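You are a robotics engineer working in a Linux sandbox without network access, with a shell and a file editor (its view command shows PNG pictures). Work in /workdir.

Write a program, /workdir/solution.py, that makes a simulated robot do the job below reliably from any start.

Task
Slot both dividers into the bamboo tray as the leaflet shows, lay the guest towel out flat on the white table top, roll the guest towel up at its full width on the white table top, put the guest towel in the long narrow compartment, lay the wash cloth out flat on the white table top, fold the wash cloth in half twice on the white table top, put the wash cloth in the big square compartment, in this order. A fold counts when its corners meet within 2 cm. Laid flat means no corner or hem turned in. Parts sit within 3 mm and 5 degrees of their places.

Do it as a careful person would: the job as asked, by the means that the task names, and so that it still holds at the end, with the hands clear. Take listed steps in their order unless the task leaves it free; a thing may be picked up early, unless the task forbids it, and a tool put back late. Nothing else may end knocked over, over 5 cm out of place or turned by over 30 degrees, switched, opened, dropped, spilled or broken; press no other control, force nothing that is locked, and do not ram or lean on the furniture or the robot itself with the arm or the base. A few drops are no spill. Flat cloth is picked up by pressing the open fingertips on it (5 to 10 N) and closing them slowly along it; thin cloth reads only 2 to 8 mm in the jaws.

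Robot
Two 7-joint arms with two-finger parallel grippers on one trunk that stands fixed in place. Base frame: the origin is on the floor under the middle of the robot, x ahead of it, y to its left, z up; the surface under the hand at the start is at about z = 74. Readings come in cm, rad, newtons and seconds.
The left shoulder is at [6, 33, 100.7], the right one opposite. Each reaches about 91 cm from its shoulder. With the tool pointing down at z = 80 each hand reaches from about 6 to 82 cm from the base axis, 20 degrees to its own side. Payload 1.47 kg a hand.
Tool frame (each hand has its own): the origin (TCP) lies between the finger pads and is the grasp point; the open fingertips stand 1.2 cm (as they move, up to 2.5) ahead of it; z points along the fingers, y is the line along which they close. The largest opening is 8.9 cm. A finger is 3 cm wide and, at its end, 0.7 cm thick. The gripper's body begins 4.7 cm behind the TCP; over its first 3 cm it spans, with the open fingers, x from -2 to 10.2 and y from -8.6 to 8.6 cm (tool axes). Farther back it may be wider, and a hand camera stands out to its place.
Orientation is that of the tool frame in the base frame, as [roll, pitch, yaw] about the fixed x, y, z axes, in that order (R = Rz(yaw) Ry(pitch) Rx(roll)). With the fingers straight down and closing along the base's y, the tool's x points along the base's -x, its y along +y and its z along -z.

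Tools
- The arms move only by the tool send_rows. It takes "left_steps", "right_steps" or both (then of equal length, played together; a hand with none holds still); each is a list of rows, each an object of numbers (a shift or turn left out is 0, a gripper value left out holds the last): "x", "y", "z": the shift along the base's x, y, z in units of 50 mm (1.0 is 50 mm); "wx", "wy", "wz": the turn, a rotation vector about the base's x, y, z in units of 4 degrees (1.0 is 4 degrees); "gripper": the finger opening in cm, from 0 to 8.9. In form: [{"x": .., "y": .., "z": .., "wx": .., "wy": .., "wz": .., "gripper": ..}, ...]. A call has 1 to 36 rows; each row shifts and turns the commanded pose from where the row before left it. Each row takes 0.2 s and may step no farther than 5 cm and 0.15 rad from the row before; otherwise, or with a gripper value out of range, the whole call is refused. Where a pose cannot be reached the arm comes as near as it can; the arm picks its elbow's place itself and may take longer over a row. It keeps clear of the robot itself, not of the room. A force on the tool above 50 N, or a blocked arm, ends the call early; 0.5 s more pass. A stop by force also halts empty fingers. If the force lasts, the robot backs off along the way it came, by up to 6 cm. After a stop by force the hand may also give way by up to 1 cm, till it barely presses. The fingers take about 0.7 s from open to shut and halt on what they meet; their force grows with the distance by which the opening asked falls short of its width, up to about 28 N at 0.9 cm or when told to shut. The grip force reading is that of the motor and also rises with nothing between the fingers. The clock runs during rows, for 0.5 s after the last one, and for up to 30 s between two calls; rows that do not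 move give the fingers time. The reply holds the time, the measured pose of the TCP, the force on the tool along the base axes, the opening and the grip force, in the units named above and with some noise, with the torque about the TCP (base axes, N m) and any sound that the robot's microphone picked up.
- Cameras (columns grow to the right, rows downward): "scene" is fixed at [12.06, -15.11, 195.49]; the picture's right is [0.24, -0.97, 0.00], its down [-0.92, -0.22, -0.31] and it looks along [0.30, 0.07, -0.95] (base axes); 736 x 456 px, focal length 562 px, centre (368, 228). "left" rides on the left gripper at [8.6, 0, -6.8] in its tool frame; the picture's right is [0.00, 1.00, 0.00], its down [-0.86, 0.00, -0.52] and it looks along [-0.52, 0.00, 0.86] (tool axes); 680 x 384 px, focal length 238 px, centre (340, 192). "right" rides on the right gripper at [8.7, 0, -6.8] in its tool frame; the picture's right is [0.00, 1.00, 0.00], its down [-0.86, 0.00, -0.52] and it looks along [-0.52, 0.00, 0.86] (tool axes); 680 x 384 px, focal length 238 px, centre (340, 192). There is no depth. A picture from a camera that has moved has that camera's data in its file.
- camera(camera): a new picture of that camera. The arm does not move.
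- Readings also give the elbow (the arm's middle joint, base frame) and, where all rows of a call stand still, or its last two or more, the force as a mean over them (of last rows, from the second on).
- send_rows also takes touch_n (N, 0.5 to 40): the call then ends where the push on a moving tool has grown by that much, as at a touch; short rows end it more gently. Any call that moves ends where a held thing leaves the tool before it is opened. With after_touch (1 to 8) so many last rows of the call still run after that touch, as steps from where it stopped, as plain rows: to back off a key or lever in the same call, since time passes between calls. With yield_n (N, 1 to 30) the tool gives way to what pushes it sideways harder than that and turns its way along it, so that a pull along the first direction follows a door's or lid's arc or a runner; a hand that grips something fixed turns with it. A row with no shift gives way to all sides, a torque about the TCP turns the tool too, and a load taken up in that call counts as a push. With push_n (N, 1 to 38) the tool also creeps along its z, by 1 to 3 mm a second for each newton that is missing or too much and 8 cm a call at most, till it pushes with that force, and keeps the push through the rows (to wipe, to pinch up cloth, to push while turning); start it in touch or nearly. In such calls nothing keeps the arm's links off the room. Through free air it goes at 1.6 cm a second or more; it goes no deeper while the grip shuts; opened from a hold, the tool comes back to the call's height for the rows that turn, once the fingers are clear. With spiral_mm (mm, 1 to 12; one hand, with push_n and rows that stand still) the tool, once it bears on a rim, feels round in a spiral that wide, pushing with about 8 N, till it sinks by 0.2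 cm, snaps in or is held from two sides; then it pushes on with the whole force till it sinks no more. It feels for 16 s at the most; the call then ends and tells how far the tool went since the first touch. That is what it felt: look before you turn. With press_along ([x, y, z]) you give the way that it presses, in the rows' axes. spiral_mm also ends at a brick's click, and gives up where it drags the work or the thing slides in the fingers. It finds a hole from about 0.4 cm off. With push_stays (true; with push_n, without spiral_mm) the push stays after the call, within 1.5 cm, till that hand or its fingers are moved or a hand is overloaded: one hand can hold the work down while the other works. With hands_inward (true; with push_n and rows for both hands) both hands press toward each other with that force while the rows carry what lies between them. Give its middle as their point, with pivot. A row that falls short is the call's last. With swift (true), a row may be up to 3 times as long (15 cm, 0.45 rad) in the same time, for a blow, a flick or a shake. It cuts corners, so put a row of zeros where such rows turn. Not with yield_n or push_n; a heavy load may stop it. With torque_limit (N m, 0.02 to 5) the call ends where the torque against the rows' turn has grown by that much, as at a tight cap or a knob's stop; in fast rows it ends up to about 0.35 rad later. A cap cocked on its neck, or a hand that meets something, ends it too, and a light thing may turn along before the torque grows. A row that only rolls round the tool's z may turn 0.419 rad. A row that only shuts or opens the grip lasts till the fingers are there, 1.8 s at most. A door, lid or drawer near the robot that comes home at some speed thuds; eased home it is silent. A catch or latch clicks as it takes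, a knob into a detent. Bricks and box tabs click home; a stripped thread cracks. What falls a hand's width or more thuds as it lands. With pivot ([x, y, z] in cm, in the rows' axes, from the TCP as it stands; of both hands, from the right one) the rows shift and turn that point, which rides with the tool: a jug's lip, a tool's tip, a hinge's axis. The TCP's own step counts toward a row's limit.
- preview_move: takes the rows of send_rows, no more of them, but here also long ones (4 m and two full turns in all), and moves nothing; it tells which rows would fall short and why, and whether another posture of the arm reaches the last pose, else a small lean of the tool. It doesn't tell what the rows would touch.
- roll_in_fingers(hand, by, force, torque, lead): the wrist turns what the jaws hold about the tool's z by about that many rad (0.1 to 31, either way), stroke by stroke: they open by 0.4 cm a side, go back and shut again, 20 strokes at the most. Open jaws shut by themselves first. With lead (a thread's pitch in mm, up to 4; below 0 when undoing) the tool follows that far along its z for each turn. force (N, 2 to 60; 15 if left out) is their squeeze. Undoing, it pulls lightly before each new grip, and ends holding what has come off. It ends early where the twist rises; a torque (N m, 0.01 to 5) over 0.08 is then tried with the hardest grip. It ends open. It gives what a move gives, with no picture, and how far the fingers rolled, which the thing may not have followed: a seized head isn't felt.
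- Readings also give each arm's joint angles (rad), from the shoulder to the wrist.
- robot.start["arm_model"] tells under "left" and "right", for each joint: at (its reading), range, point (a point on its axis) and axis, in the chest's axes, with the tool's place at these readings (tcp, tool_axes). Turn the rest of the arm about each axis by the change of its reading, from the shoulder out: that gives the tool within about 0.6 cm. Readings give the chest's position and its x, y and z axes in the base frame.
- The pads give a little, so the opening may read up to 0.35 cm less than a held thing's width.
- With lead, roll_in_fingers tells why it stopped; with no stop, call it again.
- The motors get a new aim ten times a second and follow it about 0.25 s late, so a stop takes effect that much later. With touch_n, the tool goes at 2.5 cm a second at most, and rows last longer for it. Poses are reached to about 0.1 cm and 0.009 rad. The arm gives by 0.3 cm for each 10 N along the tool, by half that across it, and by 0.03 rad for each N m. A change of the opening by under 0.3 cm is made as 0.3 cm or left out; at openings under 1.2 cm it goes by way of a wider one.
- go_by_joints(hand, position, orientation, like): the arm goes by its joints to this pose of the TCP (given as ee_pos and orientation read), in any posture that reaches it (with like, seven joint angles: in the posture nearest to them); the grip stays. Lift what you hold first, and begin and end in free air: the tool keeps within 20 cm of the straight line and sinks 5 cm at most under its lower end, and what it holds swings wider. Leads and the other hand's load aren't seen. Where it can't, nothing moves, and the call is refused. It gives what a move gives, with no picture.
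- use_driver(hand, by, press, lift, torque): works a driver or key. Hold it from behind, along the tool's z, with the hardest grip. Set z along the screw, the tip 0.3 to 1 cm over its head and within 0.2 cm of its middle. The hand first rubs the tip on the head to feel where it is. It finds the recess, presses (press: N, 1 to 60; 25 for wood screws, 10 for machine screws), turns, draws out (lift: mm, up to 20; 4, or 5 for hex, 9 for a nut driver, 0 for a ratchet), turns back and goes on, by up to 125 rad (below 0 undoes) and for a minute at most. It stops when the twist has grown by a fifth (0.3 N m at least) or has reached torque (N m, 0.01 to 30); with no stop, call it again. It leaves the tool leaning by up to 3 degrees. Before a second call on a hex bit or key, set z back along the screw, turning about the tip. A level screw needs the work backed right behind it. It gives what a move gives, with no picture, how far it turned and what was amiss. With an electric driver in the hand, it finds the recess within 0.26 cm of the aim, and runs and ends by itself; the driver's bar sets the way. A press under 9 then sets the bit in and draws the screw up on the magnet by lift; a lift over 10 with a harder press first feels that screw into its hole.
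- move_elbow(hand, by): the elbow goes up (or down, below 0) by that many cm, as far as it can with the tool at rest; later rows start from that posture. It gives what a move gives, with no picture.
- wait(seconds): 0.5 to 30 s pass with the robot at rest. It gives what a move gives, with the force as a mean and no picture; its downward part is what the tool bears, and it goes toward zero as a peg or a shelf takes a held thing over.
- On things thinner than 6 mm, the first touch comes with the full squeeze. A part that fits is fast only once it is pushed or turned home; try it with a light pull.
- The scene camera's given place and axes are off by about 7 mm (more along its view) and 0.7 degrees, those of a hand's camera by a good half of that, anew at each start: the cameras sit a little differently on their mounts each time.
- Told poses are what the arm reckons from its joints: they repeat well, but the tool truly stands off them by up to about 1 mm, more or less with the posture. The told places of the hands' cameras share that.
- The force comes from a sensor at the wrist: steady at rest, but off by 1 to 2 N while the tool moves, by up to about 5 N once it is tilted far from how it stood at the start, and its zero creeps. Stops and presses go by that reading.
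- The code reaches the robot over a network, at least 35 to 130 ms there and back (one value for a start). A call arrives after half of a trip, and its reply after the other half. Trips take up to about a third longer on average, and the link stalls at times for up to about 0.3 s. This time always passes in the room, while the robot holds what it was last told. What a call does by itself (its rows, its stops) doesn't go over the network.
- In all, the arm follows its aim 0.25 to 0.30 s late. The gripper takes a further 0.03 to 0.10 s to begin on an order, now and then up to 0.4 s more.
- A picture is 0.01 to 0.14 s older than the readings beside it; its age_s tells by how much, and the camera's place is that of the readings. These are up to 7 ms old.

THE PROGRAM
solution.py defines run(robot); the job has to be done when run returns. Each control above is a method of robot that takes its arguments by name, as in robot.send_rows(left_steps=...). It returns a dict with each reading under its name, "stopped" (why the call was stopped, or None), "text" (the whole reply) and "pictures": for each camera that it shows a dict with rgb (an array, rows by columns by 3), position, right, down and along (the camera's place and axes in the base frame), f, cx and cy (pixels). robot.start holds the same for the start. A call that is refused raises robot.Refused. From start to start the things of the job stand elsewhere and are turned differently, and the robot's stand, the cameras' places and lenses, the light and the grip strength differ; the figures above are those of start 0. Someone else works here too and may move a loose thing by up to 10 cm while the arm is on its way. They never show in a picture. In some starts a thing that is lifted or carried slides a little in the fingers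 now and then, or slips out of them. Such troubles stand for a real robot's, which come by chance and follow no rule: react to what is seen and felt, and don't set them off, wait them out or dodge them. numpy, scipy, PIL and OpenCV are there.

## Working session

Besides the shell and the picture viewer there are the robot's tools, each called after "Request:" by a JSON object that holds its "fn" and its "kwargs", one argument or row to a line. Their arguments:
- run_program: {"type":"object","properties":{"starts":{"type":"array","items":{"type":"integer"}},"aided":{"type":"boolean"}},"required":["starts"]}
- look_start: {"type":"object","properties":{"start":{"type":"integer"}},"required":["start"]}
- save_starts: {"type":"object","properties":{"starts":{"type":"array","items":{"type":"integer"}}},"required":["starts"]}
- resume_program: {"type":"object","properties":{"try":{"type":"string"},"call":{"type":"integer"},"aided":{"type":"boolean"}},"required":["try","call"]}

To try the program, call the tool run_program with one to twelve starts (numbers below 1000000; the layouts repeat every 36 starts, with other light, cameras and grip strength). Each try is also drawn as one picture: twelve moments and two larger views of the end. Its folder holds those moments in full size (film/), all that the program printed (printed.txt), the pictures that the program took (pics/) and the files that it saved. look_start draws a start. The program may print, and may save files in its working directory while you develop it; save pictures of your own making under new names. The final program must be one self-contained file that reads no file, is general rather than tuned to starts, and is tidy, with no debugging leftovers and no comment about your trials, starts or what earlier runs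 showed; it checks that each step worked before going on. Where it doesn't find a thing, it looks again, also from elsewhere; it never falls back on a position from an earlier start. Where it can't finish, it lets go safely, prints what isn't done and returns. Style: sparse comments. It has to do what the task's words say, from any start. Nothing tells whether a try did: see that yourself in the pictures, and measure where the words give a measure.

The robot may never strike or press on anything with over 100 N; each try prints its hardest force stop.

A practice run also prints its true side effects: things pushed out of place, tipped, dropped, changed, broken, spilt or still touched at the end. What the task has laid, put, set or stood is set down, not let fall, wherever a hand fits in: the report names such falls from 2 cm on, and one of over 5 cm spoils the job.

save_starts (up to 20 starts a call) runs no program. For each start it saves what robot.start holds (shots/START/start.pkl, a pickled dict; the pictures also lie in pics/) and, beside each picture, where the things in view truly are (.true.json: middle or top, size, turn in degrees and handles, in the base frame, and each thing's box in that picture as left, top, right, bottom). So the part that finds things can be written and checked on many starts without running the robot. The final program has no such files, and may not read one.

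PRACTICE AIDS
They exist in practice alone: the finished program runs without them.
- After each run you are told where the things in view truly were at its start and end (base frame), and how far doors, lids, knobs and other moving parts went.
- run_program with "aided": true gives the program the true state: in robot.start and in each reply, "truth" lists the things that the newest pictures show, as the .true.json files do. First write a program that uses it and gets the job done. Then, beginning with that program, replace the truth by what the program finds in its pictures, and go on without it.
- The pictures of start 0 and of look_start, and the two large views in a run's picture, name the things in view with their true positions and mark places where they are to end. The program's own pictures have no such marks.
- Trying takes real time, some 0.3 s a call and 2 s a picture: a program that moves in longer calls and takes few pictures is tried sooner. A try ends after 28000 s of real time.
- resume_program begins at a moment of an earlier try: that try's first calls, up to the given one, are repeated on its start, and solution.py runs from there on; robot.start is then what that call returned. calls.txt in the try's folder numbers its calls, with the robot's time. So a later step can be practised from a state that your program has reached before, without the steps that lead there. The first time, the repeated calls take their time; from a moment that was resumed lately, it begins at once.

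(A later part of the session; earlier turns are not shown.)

```bash
cd /workdir; cat src/towel.py
```

```text
from cloth import *

# ---------------------------------------------------------------- the guest towel

SPREAD = {"left": 8.0, "right": -8.0}
ABREAST = {h: (0, t) for h, t in SPREAD.items()}
NARROW = vec(-10.05, 0, 0), vec(9.5, 33.0)


class Towel(Cloth):
    def __init__(self, bench):
        super().__init__(bench, GREEN, vec(27.6, 39.6), "guest towel")

    def nearest(self, track, margin, least):
        """The s along the track that keeps `margin` from the table's edge and is at least at x = `least`."""
        return track.s_at(max(self.b.near + margin + 14 * abs(track.u[1]), least))

    def turn_hem(self, shape):
        """The first turn: the near hem over onto the towel."""
        track = shape.track(AHEAD)
        begin = self.scoop(shape, track, SPREAD, 3.0, 0.1)
        s = min(self.nearest(track, 2.5, 37), begin - 1)
        end = (s + 10.3, 1.7, -0.6)
        self.stroke(track, ABREAST, [(begin, 0.8, 0, 0), (s + 1, 0.8, 0, 0)], 10)
        self.stroke(track, ABREAST, [(s + 3.1, 2.5, 0, 0), (s + 5.8, 3.6, -0.3, 0), (s + 8.5, 3.2, -0.6, 0), (*end, 0)], 8)
        self.let_go(track, ABREAST, *end, 1.5)
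        self.place = track.point(s + 22)

    def flip(self, shape):
        """Take the fold and bring it over the hem, which makes the core of the roll."""
        track, lean, thick, opening = shape.track(AHEAD), 0.44, 0.8, 4.0
        raised = Shape.of(self.view, self.kind, TABLE + 0.95)
        spots = {h: (raised.ends(track, t)[0], t) for h, t in SPREAD.items()}

        def jaws(s, z, gap, grip):
            return s + gap / 2 * math.cos(lean), z + gap / 2 * math.sin(lean), lean, grip

        self.hover(track, spots, 0.2, opening)
        stations = [jaws(s, z, opening, opening) for s, z in ((-1.5, 5), (-1, 0.4), (-0.1, 0.4))]
        for grip in np.linspace(opening, 0, 9)[1:]:
            gap = max(grip, thick)
            stations.append(jaws((opening - gap) * 0.3 - 0.1, 0.4, gap, grip))
        self.stroke(track, spots, stations + stations[-1:] * 2, 15)
        if not self.holding(*HANDS):
            raise Missed(self.name)
        pivot = min(self.nearest(track, 2.5, np.clip(40 - self.b.lane / 2, 34, 38)), 3)
        end = (pivot + 5.3, 1.6, -0.6)
        self.stroke(track, ABREAST, [(pivot - 0.9, 1.5, 0.17, 0), (pivot - 0.9, 4.0, 0.1, 0), (pivot, 5.6, -0.26, 0),
                                     (pivot + 3.4, 4.4, -0.5, 0), (*end, 0)], 8)
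        self.let_go(track, ABREAST, *end, thick + 0.6)
        self.place = track.point(pivot + track.length / 2 - 3)

    def hover(self, track, spots, lean, opening):
        self.yaws = self.outward(track, spots)
        self.b.travel({h: self.reaching(h, at(track.point(*spot), TABLE + 9), self.yaws[h], track.u * lean, opening)
                       for h, spot in spots.items()}, 88)

    def wrap_tail(self, shape, width, height):
        """Bring the tail from the far side over the roll."""
        back, bite, r = shape.track(-AHEAD), 3.2, height / 2 + 0.3
        sides = {"left": -10.5, "right": 10.5}
        begin = self.scoop(shape, back, sides, bite, 0.08)
        far = back.length - width + r
        free, arc = far - begin + 0.4, []
        for a in np.linspace(0.35, math.pi, 9):
            s, z = vec(far, r) - vec(math.sin(a), math.cos(a)) * r + vec(-math.cos(a), 0.8 * math.sin(a)) * max(free - r * a, 0)
            arc.append(vec(s, z + 0.6, -0.3 * (a / math.pi) ** 2, 0))
        beyond = arc[-1][0] - back.length
        arc.append(vec(arc[-1][0] - np.clip(0.25 * (beyond - 3), 0, 1), max(arc[-1][1] - 0.6 * max(beyond - 3, 0), 1.6), -0.3, 0))
        shift = min(self.nearest(back, 4.5, 38) - arc[-1][0], 0)
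        stations = [(begin, 1.2, 0, 0), (begin + shift, 1.2, 0, 0)] + [p + vec(shift, 0, 0, 0) for p in arc]
        spots = {h: (0, t) for h, t in sides.items()}
        self.stroke(back, spots, stations, 10, sideways=False)
        self.check_hold(*HANDS)
        self.unhand(back, spots, *stations[-1][:3], 3.5)
        self.place = back.point(back.length + shift + max(beyond + bite, 0) / 2 - width / 2)

    def tuck_tail(self, track, width, grip, hanging):
        """Lift the roll and set it down on the tail, which then trails on the far side again."""
        raised = Shape.of(self.view, self.kind, TABLE + 1.8)
        spots = {h: (raised.ends(track, t)[1] - width / 2, t) for h, t in SPREAD.items()}
        middle = np.mean([s for s, _ in spots.values()])
        tail, opening, end = max(middle - width / 2, 0), min(width + 2, OPEN), self.nearest(track, 6.5, 42)
        lean, height = np.clip(0.2 * (4.0 - tail), -0.4, 0.3), max(tail, hanging) + 6
        self.hover(track, spots, 0, opening)
        self.stroke(track, spots, [(0, 0.8, 0, g) for g in (*np.linspace(opening, grip, 6), grip, grip)], 12)
        self.stroke(track, ABREAST, [(middle, 3, 0, grip), (end + height + 1, height, 0.3, grip), (end + 5, 2.2, 0.4, grip),
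                                     (end + 1, 1.7, max(lean, 0), grip), (end, 1.4, lean, grip)], 10)
        self.stroke(track, ABREAST, [(end, 1.4, lean, grip + 1.5), (end, 1.5, 0.7 * lean, width), (end, 1.5, 0.7 * lean, width),
                                     (end - 2.5 * lean, 8, 0, width)], 8)
        self.place = track.point(end + max(tail - 5, 0) / 2)

    def progress(self, least, most):
        """Its outline and its track, if it is still square and as long as expected."""
        shape = self.look()
        track = shape.track(AHEAD)
        if (abs(track.breadth - self.size[0] - 0.7) > 2.2 or not least < track.length < most or abs(track.u[1]) > 0.4
                or shape.area < 0.78 * track.length * track.breadth):
            raise Slipped(self.name)
        return shape, track

    def shape_up(self, shape):
        """Roll it up: make a core, then wind the rest round it half a turn at a time."""
        self.turn_hem(shape)
        shape, track = self.progress(28, 37)
        self.attempt(self.flip, shape)
        shape, track = self.progress(22, track.length - 2.5)
        for turns in range(4):
            before = track.length
            width, height, grip = (np.interp(before, (13, 17, 24), sizes) for sizes in
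                                   ((6.5, 5.8, 5.5), (4.2, 3.6, 2.4), (2.4, 2.2, 1.8)))
            self.attempt(self.wrap_tail, shape, width, height)
            shape, track = self.progress(5, before - 1.5)
            self.tuck_tail(track, width + 0.5, grip, before - 11)
            shape, track = self.progress(5 if turns else 12.5, before + 0.5)
            if track.length < 12.2:
                return Shape.of(self.view, self.kind, TABLE + 2.3)
        return None

    def stow(self, shape):
        """Carry the roll by its middle and lower it slantwise, so that the tail's end is swept under it."""
        b, track = self.b, shape.track(AHEAD)
        near, far = shape.ends(track, 0)
        yaw = b.yaw("right", shape.middle, angle(track.v), math.pi)

        def around(s, z, grip=OPEN):
            return self.reaching("right", at(track.point(s), TABLE + z), yaw, grip=grip, way=track.v)

        def over(s, z, grip=2.8):
            goal = b.tray.point(NARROW[0])[:2]
            turned = b.yaw("right", goal, b.tray.yaw + math.pi / 2, math.pi)
            u = heading(angle(track.u) + turned - yaw)
            return self.reaching("right", at(goal + u * s, FLOOR + z), turned, grip=grip, way=perp(u))

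        for s, highest in ((near + min((far - near) / 2, 3.8), 1.3), ((near + far) / 2, 2.3)):
            b.travel({"right": around(s, 7)}, 84)
            b.move({"right": around(s, 0.6)}, touch_n=5)
            height = self.tip("right")[2] - TABLE
            if height < highest:
                break
        else:
            b.go({"right": around(s, 7)}, 10)
            raise Missed(self.name)
        heights = np.linspace(height, 0.5, 3)[1:].tolist() + [0.5] * 3
        b.go({"right": [around(s, z, grip) for z, grip in zip(heights, (7.5, 6, 4.5, 2.8, 2.8))]}, 10)
        b.go({"right": b.within_reach("right", moved(b.pose("right"), dz=18))}, 10)
        self.over_tray(lambda: over(3, 18))
        b.go({"right": [over(3, 18), over(3, 7.5)]}, 10)
        b.move({"right": [over(1.8, 4.6), over(-0.8, 1.6), over(0, 0.8)]}, touch_n=8)
        P = b.pose("right")
        b.go({"right": [moved(P, grip=4.2), moved(P, grip=5.5), moved(P, grip=5.5), moved(P, dz=10, grip=5.5)]}, 8)
        extent = self.in_tray(*NARROW, 3.0)
        return extent is not None and extent[1] > 24
```

```bash
cd /workdir; cat src/wash.py; cat src/main.py
```

```text
from towel import *

# ---------------------------------------------------------------- the wash cloth

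SQUARE = vec(5.05, -6.5, 0), vec(19.5, 20.0)
MEET = 1.9  # how far apart the corners of a fold may look


def first_step(view, start, way, z):
    """The first place from `start` along `way` where the shading shows the edge of a layer."""
    s = np.arange(-1, 7, 0.05)
    lines = np.array([[at(start + way * k + perp(way) * j, z) for k in s] for j in np.linspace(-0.3, 0.3, 7)])
    slope = ndimage.gaussian_filter1d(sample(view.light, project(view.pic, lines)).mean(0), 1, order=1) / 0.05
    step = np.abs(slope - ndimage.median_filter(slope, 31, mode="nearest"))
    return start + way * s[(step > 0.2) & (step == ndimage.maximum_filter1d(step, 9)) & (s > 0)].min(initial=7)


def corner_spread(view, corner, z):
    """How far apart the layers' visible corners are. Both axes of the track `corner` point into the cloth."""
    grid = Grid.around(corner.origin, 8, 0.05)
    cloth = corner.local(grid.xy[grid.opened(grid.closed(view.kinds(grid.points(z)) == YELLOW, 0.3), 0.5)])
    cloth = cloth[(cloth < 4).all(1)]
    if not len(cloth):
        return math.inf
    s = t = 3.2
    for _ in range(2):
        s = corner.local(first_step(view, corner.point(min(s + 2.3, 4), t + 0.8), -corner.u, z))[0]
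        t = corner.local(first_step(view, corner.point(s + 0.8, min(t + 2.3, 4)), -corner.v, z))[1]
    return distance.pdist([(s, t)] + [cloth[(cloth @ heading(a)).argmin()] for a in (0.42, 0.79, 1.15)]).max()


class WashCloth(Cloth):
    def __init__(self, bench):
        super().__init__(bench, YELLOW, vec(27.6, 27.6), "wash cloth")

    def raise_edge(self, shape, track, sides, bite, tilt, draw):
        """Lift the edge at the track's start half way over, drawing the cloth back by `draw` first."""
        begin = self.scoop(shape, track, sides, bite, tilt) - draw
        self.stroke(track, {h: (0, t) for h, t in sides.items()},
                    [(begin + draw, 1.5, 0, 0), (begin + 0.8, 3.5, 0, 0), (begin + 3.6, 7, 0, 0),
                     (track.length - draw - 11 - bite, 9, -0.1, 0)], 8)
        self.check_hold(*sides)

    def lay_edge(self, track, goals, bite, height):
        """Bring the held edge down so that it ends at these (s, t)."""
        spots, lean = {h: (s - bite, t) for h, (s, t) in goals.items()}, -0.4
        self.stroke(track, spots, [(-6.3, 7.5, lean * 0.7, 0), (-2.1, 4.5, lean, 0), (0, height, lean, 0)], 8)
        self.check_hold(*spots)
        self.unhand(track, spots, 0, height, lean, 4.5)
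        self.place = track.point(np.mean([s for s, _ in goals.values()]) - 7)

    def first_fold(self, shape):
        """Near hem onto far hem, a little to the right: the second fold moves the inner layer's corner the other way."""
        b, track, sides, bite = self.b, shape.track(AHEAD), {"left": 10.5, "right": -10.5}, 3.5
        draw = max(track.length - track.s_at(max(b.near + 17.5, 51)), 0.5)
        self.raise_edge(shape, track, sides, bite, 0.1, draw)
        b.send({h: [{}] for h in HANDS})
        seen = Shape.of(b.see("right"), self.kind, LYING, Grid.around(track.point(track.length - draw), 24, 0.15))
        if not seen or seen.area < 100:
            raise Slipped(self.name)
        ends = dict(zip(sides, seen.far_edge(track, list(sides.values())) + vec(-0.5, 0.6)))
        across = Track(track.origin, track.v)
        shift = np.clip(seen.ends(across, 2.5 - ends["right"])[0] - shape.ends(across, -2.5)[0], -3, 3)
        self.lay_edge(track, {h: (ends[h], t + shift - 1.15) for h, t in sides.items()}, bite, 1.4)
        grid = Grid.around(self.look().middle, 22, 0.15)
        shape = Shape.of(self.view, self.kind, TABLE + 0.7, grid)
        return shape if self.halved(shape) else None

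    def corners_meet(self, hand, corner, z):
        eye = corner.point(1, 1)
        view = self.b.look(hand, eye_pose(at(eye, z + 18.5), self.b.bearing(hand, eye)), 88)
        return corner_spread(view, corner, z) < MEET

    def halved(self, shape):
        """Whether the two layers lie smooth with their corners together."""
        track = shape.track(AHEAD)
        if abs(track.length - 13.8) > 0.8 or abs(track.breadth - 28.2) > 0.9 or shape.creases(self.view, 2.3) > 3:
            return False
        self.b.rest("left")
        if not self.corners_meet("right", Track(track.point(track.length, -track.breadth / 2), track.v), shape.z):
            return False
        self.b.rest("right")
        return self.corners_meet("left", Track(track.point(track.length, track.breadth / 2), -track.u), shape.z)

    def second_fold(self, shape):
        """The left end onto the right one, held near its loose corners."""
        track, side, bite = shape.track(-LEFTWARD), 4.2, 3.5
        self.b.rest("right")
        self.raise_edge(shape, track, {"left": side}, bite, 0.14, 0)
        self.lay_edge(track, {"left": (shape.ends(track, side)[1] + 1.05, side)}, bite, 1.9)
        self.b.rest("left")
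        self.view = self.b.look_down("right", self.place, 30, 0.9)
        return self.quartered(TABLE, 14.8, 5)

    def quartered(self, base, longest, rumpled):
        """Its outline in the last view, if it is square and its four loose corners lie together."""
        shape = Shape.of(self.view, self.kind, base + 1.6, Grid.around(self.place, 17, 0.1))
        if not shape:
            return None
        track = shape.track(LEFTWARD)
        square = 170 < shape.area < 210 and track.length < longest and abs(track.breadth - 13.8) < 1.1
        good = (square and shape.creases(self.view, 2.8) < rumpled
                and self.corners_meet("right", Track(track.point(0, -track.breadth / 2), track.u), shape.z))
        return shape if good else None

    def shape_up(self, shape):
        """Fold it twice. Returns its outline, or None if its corners do not meet."""
        shape = self.first_fold(shape)
        return shape and self.attempt(self.second_fold, shape)

    def stow(self, shape):
        """Pinch a ridge through all its layers, lower it so that the hems trail, and press the ridge out again."""
        b, track = self.b, shape.track(LEFTWARD)
        line, spot = Track(track.point(track.length / 2), track.v), (1.5, 1.0)
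        yaw = b.yaw("right", line.origin, angle(line.v), math.pi)

        def over(s, z):
            u = heading(angle(line.u) + wrap(b.tray.yaw - angle(line.u), math.pi / 2))
            tip = at(Track(b.tray.point(SQUARE[0])[:2], u).point(spot[0] + 0.5 + s, spot[1]), FLOOR + z)
            return self.reaching("right", tip, yaw + wrap(angle(u) - angle(line.u)), way=perp(u))

        if not self.pinch({"right": Pinch(line.point(*spot), line.u)}, {"right": yaw}, 8.0, 6, push=8):
            raise Missed(self.name)
        width, height = b.width("right"), self.tip("right")[2] - TABLE
        self.stroke(line, {"right": spot}, [(0, 3, 0, 0), (0, 18, 0, 0)], 8)
        self.over_tray(lambda: over(-8, 18))
        b.go({"right": [over(*p) for p in ((-8, 18), (-8, 8.5), (-5, 6.5), (-1.5, 3.5), (0, height + 0.3))]}, 8)
        b.send({"right": [{}] + [{"gripper": float(g)} for g in np.linspace(width, 8.5, 8)[1:]] + [{}]}, push_n=8)
        b.go({"right": moved(b.pose("right"), dz=8)}, 10)
        return self.in_tray(*SQUARE, 2.0) is not None and self.quartered(FLOOR, 15.1, 12) is not None
from wash import *

# ---------------------------------------------------------------- the job


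def run(robot):
    bench = Bench(robot)
    towel, wash = Towel(bench), WashCloth(bench)
    steps = [("looking over the table", bench.survey),
             ("slotting the long divider", Slotter(bench, LONG, "long divider").run),
             ("slotting the short divider", Slotter(bench, SHORT, "short divider").run),
             ("clearing a place for the towel", lambda: (bench.find_lane(), wash.park())),
             ("laying out, rolling and stowing the guest towel", lambda: towel.run(wash)),
             ("laying out, folding and stowing the wash cloth", wash.run)]
    try:
        while steps:
            steps[0][1]()
            steps.pop(0)
    except (Failed, Slipped, Blocked, robot.Refused) as reason:
        print(f"Stopped: {reason}. Not done: " + "; ".join(name for name, _ in steps))
    bench.finish()
```

```bash
cd /workdir; cat src/cloth.py
```

```text
from wood import *

# ---------------------------------------------------------------- cloth, as seen

LYING = TABLE + 0.35
AHEAD, LEFTWARD = vec(1, 0), vec(0, 1)


class Corner:
    def __init__(self, index, xy, sides, runs):
        self.index, self.xy, self.sides, self.runs = index, xy, sides, runs
        self.inward = unit(sides[0] + sides[1])
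        self.angle = math.acos(np.clip(sides[0] @ sides[1], -1, 1))
        self.quality = math.exp(-((self.angle - 1.45) / 0.6) ** 2) * (0.4 + 0.06 * sum(min(r, 5) for r in runs))


class Track:
    """A line on the table: s runs along it and t to its left."""

    def __init__(self, origin, u, length=0.0, breadth=0.0):
        self.origin, self.u, self.v, self.length, self.breadth = origin, u, perp(u), length, breadth

    def point(self, s, t=0.0):
        return self.origin + self.u * s + self.v * t

    def local(self, xy):
        return (xy - self.origin) @ np.array([self.u, self.v]).T

    def s_at(self, x):
        return (x - self.origin[0]) / self.u[0]


class Shape:
    """The outline of a cloth on the table."""

    STEP = 0.25

    def __init__(self, grid, mask, z):
        self.grid, self.mask, self.z = grid, mask, z
        self.area, self.middle = grid.area(mask), grid.xy[mask].mean(0)
        ring = max(cv2.findContours(mask.astype(np.uint8), cv2.RETR_EXTERNAL, cv2.CHAIN_APPROX_NONE)[0], key=len)[:, 0]
        ring = ndimage.gaussian_filter1d(grid.xy[ring[:, 1], ring[:, 0]], 1.5, axis=0, mode="wrap")
        ring = np.vstack([ring, ring[:1]])
        s = np.r_[0, np.cumsum(np.linalg.norm(np.diff(ring, axis=0), axis=1))]
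        t = np.arange(0, s[-1], self.STEP)
        self.ring = np.stack([np.interp(t, s, ring[:, k]) for k in (0, 1)], 1)
        if cv2.contourArea(self.ring.astype(np.float32), True) < 0:
            self.ring = self.ring[::-1]
        self.corners = self.find_corners()

    @classmethod
    def of(cls, view, kind, z=LYING, grid=Grid((18, -90), (108, 85), 0.2)):
        mask = view.kinds(grid.points(z)) == kind
        pieces = grid.pieces(ndimage.binary_fill_holes(grid.opened(grid.closed(mask, 1.0), 0.6)), 30)
        return cls(grid, pieces[0], z) if pieces else None

    def stretch(self, start, count):
        return self.ring[(start + np.sign(count) * np.arange(abs(count) + 1)) % len(self.ring)]

    def find_corners(self):
        ahead, behind = (np.roll(self.ring, k, 0) - self.ring for k in (-12, 12))
        bend = (np.arctan2(behind[:, 1], behind[:, 0]) - np.arctan2(ahead[:, 1], ahead[:, 0])) % (2 * math.pi)
        corners = []
        for i in np.flatnonzero((bend < 2.3) & (bend == ndimage.minimum_filter1d(bend, 25, mode="wrap"))):
            sides, runs = [], []
            for way in (1, -1):
                line = self.stretch(i, way * 170)
                side = unit(line[14] - line[3])
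                bent = [np.abs((line[3:k] - line[3]) @ perp(unit(line[k] - line[3]))).max() > 0.25 + 0.008 * k
                        for k in range(8, 170, 4)]
                sides.append(side)
                runs.append(1.0 + (bent + [True]).index(True))
            corners.append(Corner(i, self.ring[i], sides, runs))
        return corners

    def bulge(self, a, b):
        """How far the outline from corner a on to corner b strays from a straight line."""
        line = self.stretch(a.index, (b.index - a.index) % len(self.ring))
        return float(np.abs((line - a.xy) @ perp(unit(b.xy - a.xy))).max())

    def core(self):
        return self.grid.xy[self.mask][self.depth()[self.mask].argmax()]

    def track(self, about):
        """The middle line of the rectangle that fits it best, running roughly along `about`."""
        yaw = self.grid.rectangle(self.mask)[3]
        axes = Track(self.middle, heading(angle(about) + wrap(yaw - angle(about), math.pi / 2)))
        low, high = np.percentile(axes.local(self.ring), (6, 94), axis=0)
        return Track(axes.point(low[0], (low[1] + high[1]) / 2), axes.u, *(high - low))

    def ends(self, track, t):
        """Where it begins and ends along the track at this side offset."""
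        s, side = track.local(self.ring).T
        s = s[np.abs(side - t) < max(1.5, np.abs(side - t).min() + 0.3)]
        middle = (s.min() + s.max()) / 2
        return float(np.median(s[s <= middle])), float(np.median(s[s >= middle]))

    def far_edge(self, track, sides):
        """Where the straight line that most of its far edge follows meets these side offsets."""
        s, side = track.local(self.ring).T
        ts = [t for t in np.arange(min(sides), max(sides), 0.7) if np.abs(side - t).min() < 0.5]
        slope, offset = stats.siegelslopes([s[np.abs(side - t) < 0.5].max() for t in ts], ts)
        return [offset + slope * t for t in sides]

    def depth(self):
        return ndimage.distance_transform_edt(self.mask) * self.grid.step

    def creases(self, view, margin):
        """The area, beyond a margin, where the shading shows the edge of a layer or a sharp wrinkle."""
        light = cv2.GaussianBlur(sample(view.light, project(view.pic, self.grid.points(self.z))), (0, 0), 1)
        slopes = [g - ndimage.median_filter(g, int(2 / self.grid.step) + 1) for g in np.gradient(light, self.grid.step)]
        return self.grid.area((np.hypot(*slopes) > 0.11) & (self.depth() > margin))

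    def gaps(self, track):
        """How far the outline stays from each corner of its rectangle."""
        return [np.linalg.norm(self.ring - track.point(s, t * track.breadth), axis=1).min()
                for s in (0, track.length) for t in (-0.5, 0.5)]


# ---------------------------------------------------------------- cloth, as handled

class Pinch:
    """Where the jaws close on a cloth, and the line along which they do."""

    def __init__(self, xy, across, corner=None, tilt=0.0):
        self.xy, self.across, self.corner, self.lean = xy, across, corner, across * tilt


Hold = collections.namedtuple("Hold", "score lean hem pinches yaws")


class Cloth:
    def __init__(self, bench, kind, size, name):
        self.b, self.kind, self.size, self.name = bench, kind, size, name
        self.place = self.view = self.line = None
        self.yaws, self.twist = {}, 2.6

    @property
    def home(self):
        return vec(self.b.front + 13, self.b.lane + 16)

    # -- looking

    def outline(self, view):
        return Shape.of(view, self.kind, LYING, Grid((self.b.near - 0.5, -90), (108, 85), 0.2))

    def look(self):
        b = self.b
        for _ in range(4):
            if self.place is None:
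                self.place = self.search()
            if self.place[0] < b.front + 25 and self.place[1] < b.lane + 25:
                hand, other, yaw = "right", "left", 1.4
            else:
                hand, other, yaw = "left", "right", 0.0
            P = b.aimed(hand, self.place, yaw)
            b.travel({hand: P, other: b.rest_pose(other)}, 92)
            b.unwind(hand, P)
            b.unwind("left", b.pose("left"))
            self.view = b.look(hand, P)
            shape = self.outline(self.view)
            if shape and norm(shape.middle - self.place) < 8:
                self.place = shape.middle
                return shape
            self.place = shape.middle if shape else None
        raise Failed(f"the {self.name} was lost from sight")

    def corners(self, shape):
        return [corner for corner in shape.corners if corner.xy[0] > self.b.near + 0.6]

    def search(self):
        for hand, other in (HANDS, HANDS[::-1]):
            self.b.rest(other)
            for view in self.b.overviews(hand):
                shape = self.outline(view)
                if shape:
                    return shape.middle
        raise Failed(f"the {self.name} was not found")

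    # -- fingertips

    def tip(self, hand):
        p, R = self.b.tool(hand)
        return p + R[:, 2] * tip_reach(self.b.grip[hand])

    def reaching(self, hand, tip, yaw, lean=(0, 0), grip=0, way=None, most=1.5):
        """The pose with the fingertips at `tip`, leaning along `way` as far as the reach demands."""
        b = self.b
        away = unit((tip - b.arms[hand].shoulder)[:2])
        way = away if way is None else way * np.sign(way @ away)
        poses = []
        for extra in np.arange(0, most, 0.03):
            tilt = np.asarray(lean) + way * extra
            poses.append(pose(tip - down(yaw, tilt)[:, 2] * tip_reach(grip), yaw, tilt, grip))
            if b.slack(hand, poses[-1]) > 1.2:
                break
        return max(poses, key=lambda P: b.slack(hand, P))

    def pinch_pose(self, hand, pinch, yaw, height=0.0, grip=6.0):
        return self.reaching(hand, at(pinch.xy, TABLE + height), yaw, pinch.lean, grip, perp(pinch.across), 0.9)

    def pinch(self, pinches, yaws, grip=6.0, hover=5.0, shift=(0, 0), push=6):
        """Down till the fingertips touch, and shut them along the cloth while the hand moves by `shift`."""
        b = self.b
        above = {h: self.pinch_pose(h, p, yaws[h], hover, grip) for h, p in pinches.items()}
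        b.travel(above, 90)
        if any(norm(b.pose(h)[:3] - P[:3]) > 1.5 for h, P in above.items()):
            self.twist = max(self.twist - 0.4, 1.8)
            return False
        for hand, pinch in pinches.items():
            b.move({hand: self.pinch_pose(hand, pinch, yaws[hand], -0.5, grip)}, touch_n=push / 2)
        if max(self.tip(h)[2] for h in pinches) > TABLE + hover - 1.5:
            return False
        closing = [{"gripper": float(g), "x": shift[0] / 30, "y": shift[1] / 30} for g in np.linspace(grip, 0, 7)[1:]]
        stop = b.send({h: [{"gripper": grip}] * 2 + closing + [{}] for h in pinches}, push_n=push)
        self.yaws = dict(yaws)
        return self.holding(*pinches) and "force" not in (stop or "") and max(map(b.width, pinches)) < grip - 1.5

    def holding(self, *hands):
        return all(self.b.width(h) > 0.12 for h in hands)

    def release(self, hands, opening=5.0):
        b = self.b
        b.go({h: b.letting_go(h, opening) for h in hands}, 14)

    def stroke(self, track, spots, stations, speed, sideways=True):
        """Take the fingertips through stations (s, height, lean, opening), each hand offset by its (s, t)."""
        way, most = (track.v, 0.5) if sideways else (None, 1.0)
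        self.b.go({h: [self.reaching(h, at(track.point(s + ds, t), TABLE + z), self.yaws[h], track.u * lean, grip, way, most)
                       for s, z, lean, grip in stations] for h, (ds, t) in spots.items()}, speed)

    def check_hold(self, *hands):
        if not self.holding(*hands):
            raise Slipped(self.name)

    def let_go(self, track, spots, s, z, lean, opening):
        """Open a little and draw the fingers out from under the layer they held."""
        out = -np.sign(lean)
        self.stroke(track, spots, [(s, z, lean, opening)] * 2 + [(s + 2.2 * out, z + 0.6, lean, opening)], 6)
        self.stroke(track, spots, [(s + 3.5 * out, z + 2, lean / 2, opening), (s + 3 * out, 8, 0, 3)], 12)

    def outward(self, track, spots):
        """Yaws that close the jaws along the track, with the cameras away from each other."""
        return {h: self.b.yaw(h, track.point(*spot), angle(track.v * spot[1]) if len(spots) > 1 else angle(track.v),
                              2 * math.pi / (3 - len(spots))) for h, spot in spots.items()}

    def scoop(self, shape, track, sides, bite, tilt):
        """One finger holds the cloth `bite` from its edge while the other sweeps the edge up against it."""
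        edges = {h: shape.ends(track, t)[0] for h, t in sides.items()}
        room = min(track.point(edges[h], t)[0] for h, t in sides.items()) - self.b.near
        grip = bite + (np.clip(room - 1.4, 0.6, 1.5) if track.u[0] > 0.7 else 1.5)
        spots = {h: (edges[h] + bite - grip / 2, t) for h, t in sides.items()}
        pinches = {h: Pinch(track.point(*spot), track.u, tilt=tilt) for h, spot in spots.items()}
        if not self.pinch(pinches, self.outward(track, spots), grip, shift=(track.u * grip / 2).tolist()):
            raise Missed(self.name)
        return np.mean([s for s, _ in spots.values()]) + grip / 2

    def unhand(self, track, spots, s, z, lean, opening=4.0, way=((2.5, 1.5), (4, 5))):
        """Let a scooped edge fall forward: the upper finger opens, then the lower one slides out from under it."""
        def jaws(ds, dz, gap):
            return s + ds - gap / 2 * math.cos(lean), z + dz - gap / 2 * math.sin(lean), lean, gap

        rise = max(0.8 + lean * 2, 0)
        self.stroke(track, spots, [jaws(0, 0, 1.3), jaws(0, rise, opening), jaws(0, rise, opening)], 4)
        self.stroke(track, spots, [jaws(ds, dz, opening) for ds, dz in way] + [(s + 2, 9, 0, opening)], 8)

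    def slide(self, shape, goal, swing=0.0):
        """Draw the heap across the table with the left hand, turning it by `swing`."""
        b = self.b
        spot = shape.core()
        yaw = b.bearing("left", spot) + 0.2
        if self.pinch({"left": Pinch(spot, perp(heading(yaw)))}, {"left": yaw}):
            end = goal + (turn(UP * swing) @ at(spot - shape.middle, 0))[:2]
            b.go({"left": [self.reaching("left", at(spot + (end - spot) * t, TABLE + 1.5), yaw + swing * t)
                           for t in np.linspace(0, 1, 6)]}, 12)
            self.place = goal
        self.release(["left"])

    def shake_out(self, shape, layered):
        """Hang it from one hand, by its top layer or by a corner, and lay it out across the lane."""
        b = self.b
        b.rest("right")
        corner = max(self.corners(shape), key=lambda c: c.quality - 0.02 * norm(c.xy - self.home), default=None)
        if layered or not corner:
            pinch, grip, push = Pinch(shape.core(), perp(heading(shape.grid.rectangle(shape.mask)[3]))), 3.5, 3
        else:
            pinch, grip, push = Pinch(corner.xy + corner.inward * 2, corner.inward), 6.0, 6
        yaw = b.yaw("left", pinch.xy, angle(perp(pinch.across)), math.pi)
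        if not self.pinch({"left": pinch}, {"left": yaw}, grip, 8, push=push):
            raise Slipped(self.name)
        height, end = 0.95 * norm(self.size), vec(b.front + 8, b.lane + 4)
        way = [at(pinch.xy, 8), at(self.home, height * 0.6), at(end + LEFTWARD * 0.85 * height, height),
               at(end + LEFTWARD * 0.5 * height, 0.5 * height), at(end + LEFTWARD * 5, 4), at(end, 1.5)]
        b.go({"left": [self.reaching("left", p + UP * TABLE, yaw) for p in way]}, 14)
        self.release(["left"])
        self.place = end + LEFTWARD * 0.4 * height

    def retrieve(self, shape):
        """Lift the cloth out of the tray, or from beside it, and bring it to the lane."""
        b = self.b
        b.rest("left")
        view = b.look_down("right", shape.middle, 36)
        if not b.track_tray(view):
            b.refind_tray()
        shape = Shape.of(view, self.kind, TABLE + 2.5) or shape
        depth, spots = shape.depth()[shape.mask], shape.grid.xy[shape.mask]
        x, y = ((spots - b.tray.p[:2]) @ b.tray.R[:2, :2]).T
        walls = (np.abs(np.abs(x) - TRAY[0] / 2), np.abs(x - CROSS[0]), np.abs(np.abs(y) - TRAY[1] / 2) - 2,
                 np.where(x > CROSS[0], np.abs(y - CROSS[1]) - 2, 9))
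        spot = spots[np.argmax(np.minimum(depth + 1, np.min(walls, 0)))]
        yaw = b.yaw("right", spot, b.tray.yaw, math.pi)
        if self.pinch({"right": Pinch(spot, perp(heading(yaw)))}, {"right": yaw}, 5.0, 10):
            high = [at(spot, TABLE + 32), vec(b.front + 20, b.lane + 12, TABLE + 32)]
            b.go({"right": [b.within_reach("right", self.reaching("right", p, yaw)) for p in high]}, 14)
        self.set_down()

    def in_lane(self, kind):
        """Whether the last look showed any of that material in the lane."""
        b = self.b
        grid = Grid((b.front, b.lane), (b.front + 42, min(b.lane + 30, b.left - 24)), 0.5)
        return grid.area(self.view.kinds(grid.points(LYING)) == kind) > 12

    def park(self):
        """Out of the lane, lengthwise along the table's left edge."""
        b = self.b
        self.place = None
        for _ in range(4):
            shape = self.look()
            if shape.ring[:, 1].min() > min(b.lane + 33, b.left - 23) and shape.ring[:, 0].min() > b.near + 24:
                return
            _, length, breadth, yaw = shape.grid.rectangle(shape.mask)
            try:
                side = np.clip(b.lane + 33 + breadth, b.left - 1.5, b.left + 2.5) - breadth / 2
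                self.slide(shape, vec(min(b.near + 50, 80), min(side, b.lane + 50)), wrap(-yaw, math.pi))
            except (Slipped, Blocked):
                self.set_down()

    # -- laying flat

    def grips(self, shape, avoid):
        """Ways to take the cloth by two corners, the most promising first."""
        b, options = self.b, []
        for first, second in itertools.permutations(self.corners(shape), 2):
            span = norm(second.xy - first.xy)
            if not 13 < span < self.size[1] + 2.5:
                continue
            along, bulge = unit(second.xy - first.xy), shape.bulge(first, second)
            hem = (bulge < 0.8 and abs(span - self.size[0] + 0.4) < 1.4
                   and all(abs(c.angle - 1.62) < 0.22 for c in (first, second)))
            score = first.quality + second.quality + 0.01 * span + hem
            if bulge < 1.5 and span > 0.8 * self.size[0]:
                inward = perp(along)
                pinches = [Pinch(c.xy + inward * 1.5 + along * s * 2.0, inward, c) for c, s in ((first, 1), (second, -1))]
                score += 0.4 + 0.6 * (abs(span - self.size[0]) < 3)
            else:
                pinches = [Pinch(c.xy + c.inward * 2.0, c.inward, c) for c in (first, second)]
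            score -= sum(0.35 * (norm(c.xy - xy) < 5) for c in (first, second) for xy in avoid)
            score -= sum(self.crowded(p.xy, 4.5) for p in pinches)
            for order in (pinches, pinches[::-1]):
                swing = wrap(math.pi / 2 - angle(order[0].xy - order[1].xy))
                if abs(swing) > 1.65:
                    continue
                cost, yaws = self.stance(order, swing)
                pair = {h: Pinch(p.xy, perp(heading(yaws[h])), p.corner) for h, p in zip(HANDS, order)}
                poses = {h: self.pinch_pose(h, p, yaws[h], 5) for h, p in pair.items()}
                lean = max(norm(P[4:6]) + (b.slack(h, P) < 0.5) for h, P in poses.items())
                if cost < 3:
                    options.append(Hold(score - cost - 0.15 * abs(swing) - lean - 0.5 * (lean > 0.5), lean, hem, pair, yaws))
        return sorted(options, key=lambda o: -o.score)

    def stance(self, pinches, swing):
        """Yaws that close along the pinches' lines as nearly as the wrists and the other hand allow, and their cost."""
        b, choices = self.b, []
        for hand, pinch, other in zip(HANDS, pinches, pinches[::-1]):
            choices.append([])
            for side, skew in itertools.product((1, -1), (0, 0.35, -0.35, 0.7, -0.7)):
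                yaw = b.yaw(hand, pinch.xy, angle(pinch.across) + side * math.pi / 2 + skew)
                if max(abs(yaw - b.bearing(hand, pinch.xy)), abs(yaw + swing - b.bearing(hand, vec(50, 15)))) < self.twist:
                    choices[-1].append((0.6 * skew ** 2 + 0.05 * (1 + heading(yaw) @ unit(other.xy - pinch.xy)), yaw))
        for (cost, left), (more, right) in sorted(itertools.product(*choices), key=lambda c: c[0][0] + c[1][0]):
            if b.clearance([p.xy for p in pinches], (left, right)) > 0.5:
                return cost + more, {"left": left, "right": right}
        return math.inf, {h: 0.0 for h in HANDS}

    def foreign(self, xy):
        """Which of these places show something other than this cloth or the bare table."""
        return np.isin(self.view.kinds(np.insert(xy, 2, LYING, -1)), (*WOOD, GREEN + YELLOW - self.kind))

    def crowded(self, xy, radius):
        return self.foreign(xy + np.array([heading(a) * radius for a in np.arange(0, 6.2, 0.2)])).mean() > 0.1

    def take(self, pinches, yaws):
        if not self.pinch(pinches, yaws):
            return False
        self.line = math.pi / 2 + wrap(angle(self.tip("left") - self.tip("right")) - math.pi / 2)
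        self.b.go({h: self.reaching(h, self.tip(h) + UP * 4, yaws[h]) for h in HANDS}, 10)
        return self.holding(*HANDS)

    def span(self):
        return norm((self.tip("left") - self.tip("right"))[:2])

    def carry(self, stations, span=None, speed=16):
        """Move both held corners, side by side, so that the point between them passes these (x, y, height)."""
        state = vec(*(self.tip("left") + self.tip("right")) / 2, self.span(), self.line)
        paths = {h: [] for h in HANDS}
        for x, y, z in stations:
            goal = vec(x, y, TABLE + z, span or state[3], math.pi / 2)
            count = int(max(norm((goal - state)[:3]) / 6, abs(goal[4] - state[4]) / 0.25)) + 1
            for s in np.linspace(state, goal, count + 1)[1:]:
                for hand, side in zip(HANDS, (0.5, -0.5)):
                    tip = s[:3] + at(heading(s[4]), 0) * side * s[3]
                    paths[hand].append(self.reaching(hand, tip, self.yaws[hand] + s[4] - self.line))
            state = goal
        self.yaws = {h: yaw + math.pi / 2 - self.line for h, yaw in self.yaws.items()}
        self.line = math.pi / 2
        self.b.go(paths, speed)

    def pull_taut(self, most):
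        b = self.b
        out = at(unit((self.tip("left") - self.tip("right"))[:2]), 0) * max(most - self.span(), 0.2) / 2
        b.move({"left": moved(b.pose("left"), *out), "right": moved(b.pose("right"), *-out)}, 5, touch_n=3)
        self.check_hold(*HANDS)
        return self.span() - 0.4

    def lay(self, span, toward):
        """Let the hanging cloth touch down and draw it out along the lane."""
        b = self.b
        y = b.lane + max(span + 4, self.size[0]) / 2
        drop = min(self.size.prod() / (span + 4), self.size[1]) - 4
        start, end = (b.front + drop + 8, max(b.front + 3, b.near + 7.3)) if toward else (b.front - 6, b.front + drop + 2)
        self.carry([(start, y, drop + 1)], span)
        self.carry([(end + (6 if toward else -6), y, 4), (end, y, 1.0 if toward else 1.5)], span, 12)
        self.place = vec(b.front + drop / 2 + 2, y)

    def set_down(self):
        """Lower whatever is still held onto the lane, let go and draw back."""
        b = self.b
        for hand in sorted(HANDS, key=b.width):
            tip, yaw = self.tip(hand), b.pose(hand)[3]
            try:
                if b.grip[hand] < 5 and self.holding(hand) and tip[2] > TABLE + 6:
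                    self.place = vec(b.front + 17, b.lane + 15)
                    over, end = at(self.place + AHEAD * 5, tip[2]), at(self.place - AHEAD * 4, TABLE + 1.5)
                    b.go({hand: [self.reaching(hand, p, yaw, grip=b.grip[hand]) for p in (over, (over + end) / 2, end)]}, 12)
            except (Slipped, Blocked):
                pass
            b.withdraw(hand, max(b.width(hand) + 1, 5))

    def is_flat(self, shape):
        track = shape.track(AHEAD)
        scale = vec(track.breadth, track.length) / self.size
        return (shape.area > 0.96 * self.size.prod() and max(shape.gaps(track)) < 1.4
                and scale.min() > 0.968 * max(scale.max(), 1))

    def well_placed(self, shape):
        b, track = self.b, shape.track(AHEAD)
        return (abs(track.u[1]) < 0.22 and shape.ring[:, 0].min() > b.near + 1.8 and track.origin[0] < b.front + 10
                and abs(shape.middle[1] - b.lane - 15) < 6
                and self.foreign(shape.ring + (shape.ring - shape.middle) * 0.06).mean() < 0.01)

    def spread(self, hold, toward):
        """Lift the cloth by two corners, pull it taut and lay it down. Returns where the corners were let go."""
        home = self.home
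        if not self.take(hold.pinches, hold.yaws):
            raise Slipped(self.name)
        if self.size[0] == self.size[1] and not hold.hem:
            self.carry([(*home, 3)])
            self.place = home
            if self.pull_taut(self.size[1] + 2) > self.size[1]:
                self.carry([(*home, 1)])
                return self.drop()
        self.carry([(*home + vec(0, 3), self.size[1])])
        self.lay(self.pull_taut(norm(self.size) + 2), toward)
        return self.drop()

    def drop(self):
        places = [self.tip(h)[:2] for h in HANDS]
        self.release(HANDS)
        return places

    def flatten(self, other=None, layered=False):
        """Lay it down by one end and then by the other until it lies flat in the lane."""
        b = self.b
        toward, avoid, best, stale, slides = False, [], 0, 0, 0
        for _ in range(45):
            shape = self.look()
            b.widen_lane(self.view, 2.5)
            flat, share = self.is_flat(shape), shape.area / self.size.prod()
            if flat and self.well_placed(shape):
                return shape
            if other and self.in_lane(other.kind):
                other.park()
                shape = self.look()
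            stale, best = (0, share) if share > best + 0.06 else (stale + 1, best)
            holds, tried, avoid = self.grips(shape, [] if flat else avoid), avoid, []
            if share > 0.9 and shape.track(AHEAD).breadth > self.size[0] + 6:
                holds = [hold for hold in holds if hold.hem]
            awkward = not holds or holds[0].lean > 0.5
            slides = slides + 1 if awkward and norm(shape.middle - self.home) > 6 and slides < 2 else 0
            try:
                if shape.middle[1] < b.lane - 4:
                    self.retrieve(shape)
                elif slides:
                    self.slide(shape, self.home)
                elif awkward or layered and share < 0.6 or stale > (2 if share < 0.6 else 6):
                    by_top, layered, best = layered or stale > 2 and share < 0.3, False, 0
                    self.shake_out(shape, by_top)
                else:
                    toward, layered = holds[0].hem and (flat or not toward), False
                    avoid = tried + [p.xy for p in holds[0].pinches.values()]
                    avoid = self.spread(holds[0], toward)
            except (Slipped, Blocked):
                self.set_down()
        raise Failed(f"the {self.name} does not lie flat")

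    # -- putting away

    def over_tray(self, hover):
        """With the cloth in the right hand, go to `hover()` and see where the tray is now."""
        b = self.b
        b.go({"right": b.within_reach("right", hover())}, 16)
        b.send({"right": [{}]})
        if not b.track_tray(b.see("right")):
            b.refind_tray()
            b.travel({"right": b.within_reach("right", hover())}, 100, 16)
        self.check_hold("right")

    def in_tray(self, middle, size, height):
        """The cloth's extent along the tray's axes if it lies within that compartment."""
        b = self.b
        self.place = b.tray.point(middle)[:2]
        self.view = b.look_down("right", self.place, 32)
        b.track_tray(self.view)
        shape = Shape.of(self.view, self.kind, FLOOR + height)
        if shape:
            local = (shape.ring - b.tray.point(middle)[:2]) @ b.tray.R[:2, :2]
            if np.all(np.abs(local) < size / 2 + 0.7):
                return np.ptp(np.percentile(local, (4, 96), axis=0), axis=0)
        return None

    def attempt(self, step, shape, *args):
        """Do a step, and again from a fresh look if its pinch missed and left the cloth as it was."""
        before = shape.track(AHEAD)
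        for _ in range(3):
            try:
                return step(shape, *args)
            except Missed:
                self.set_down()
            self.look()
            shape = Shape.of(self.view, self.kind, shape.z)
            after = shape.track(before.u)
            change = max(abs(after.length - before.length), abs(after.breadth - before.breadth))
            if change > 1 or abs(after.u[1]) > 0.4 or shape.middle[1] < self.b.lane:
                break
        raise Slipped(self.name)

    def run(self, other=None):
        for attempt in range(12):
            shape = self.flatten(other, attempt > 0)
            try:
                shape = self.shape_up(shape)
                if shape and self.attempt(self.stow, shape):
                    return
            except (Slipped, Blocked):
                self.set_down()
        raise Failed(f"the {self.name} is not in its compartment as it should be")
```

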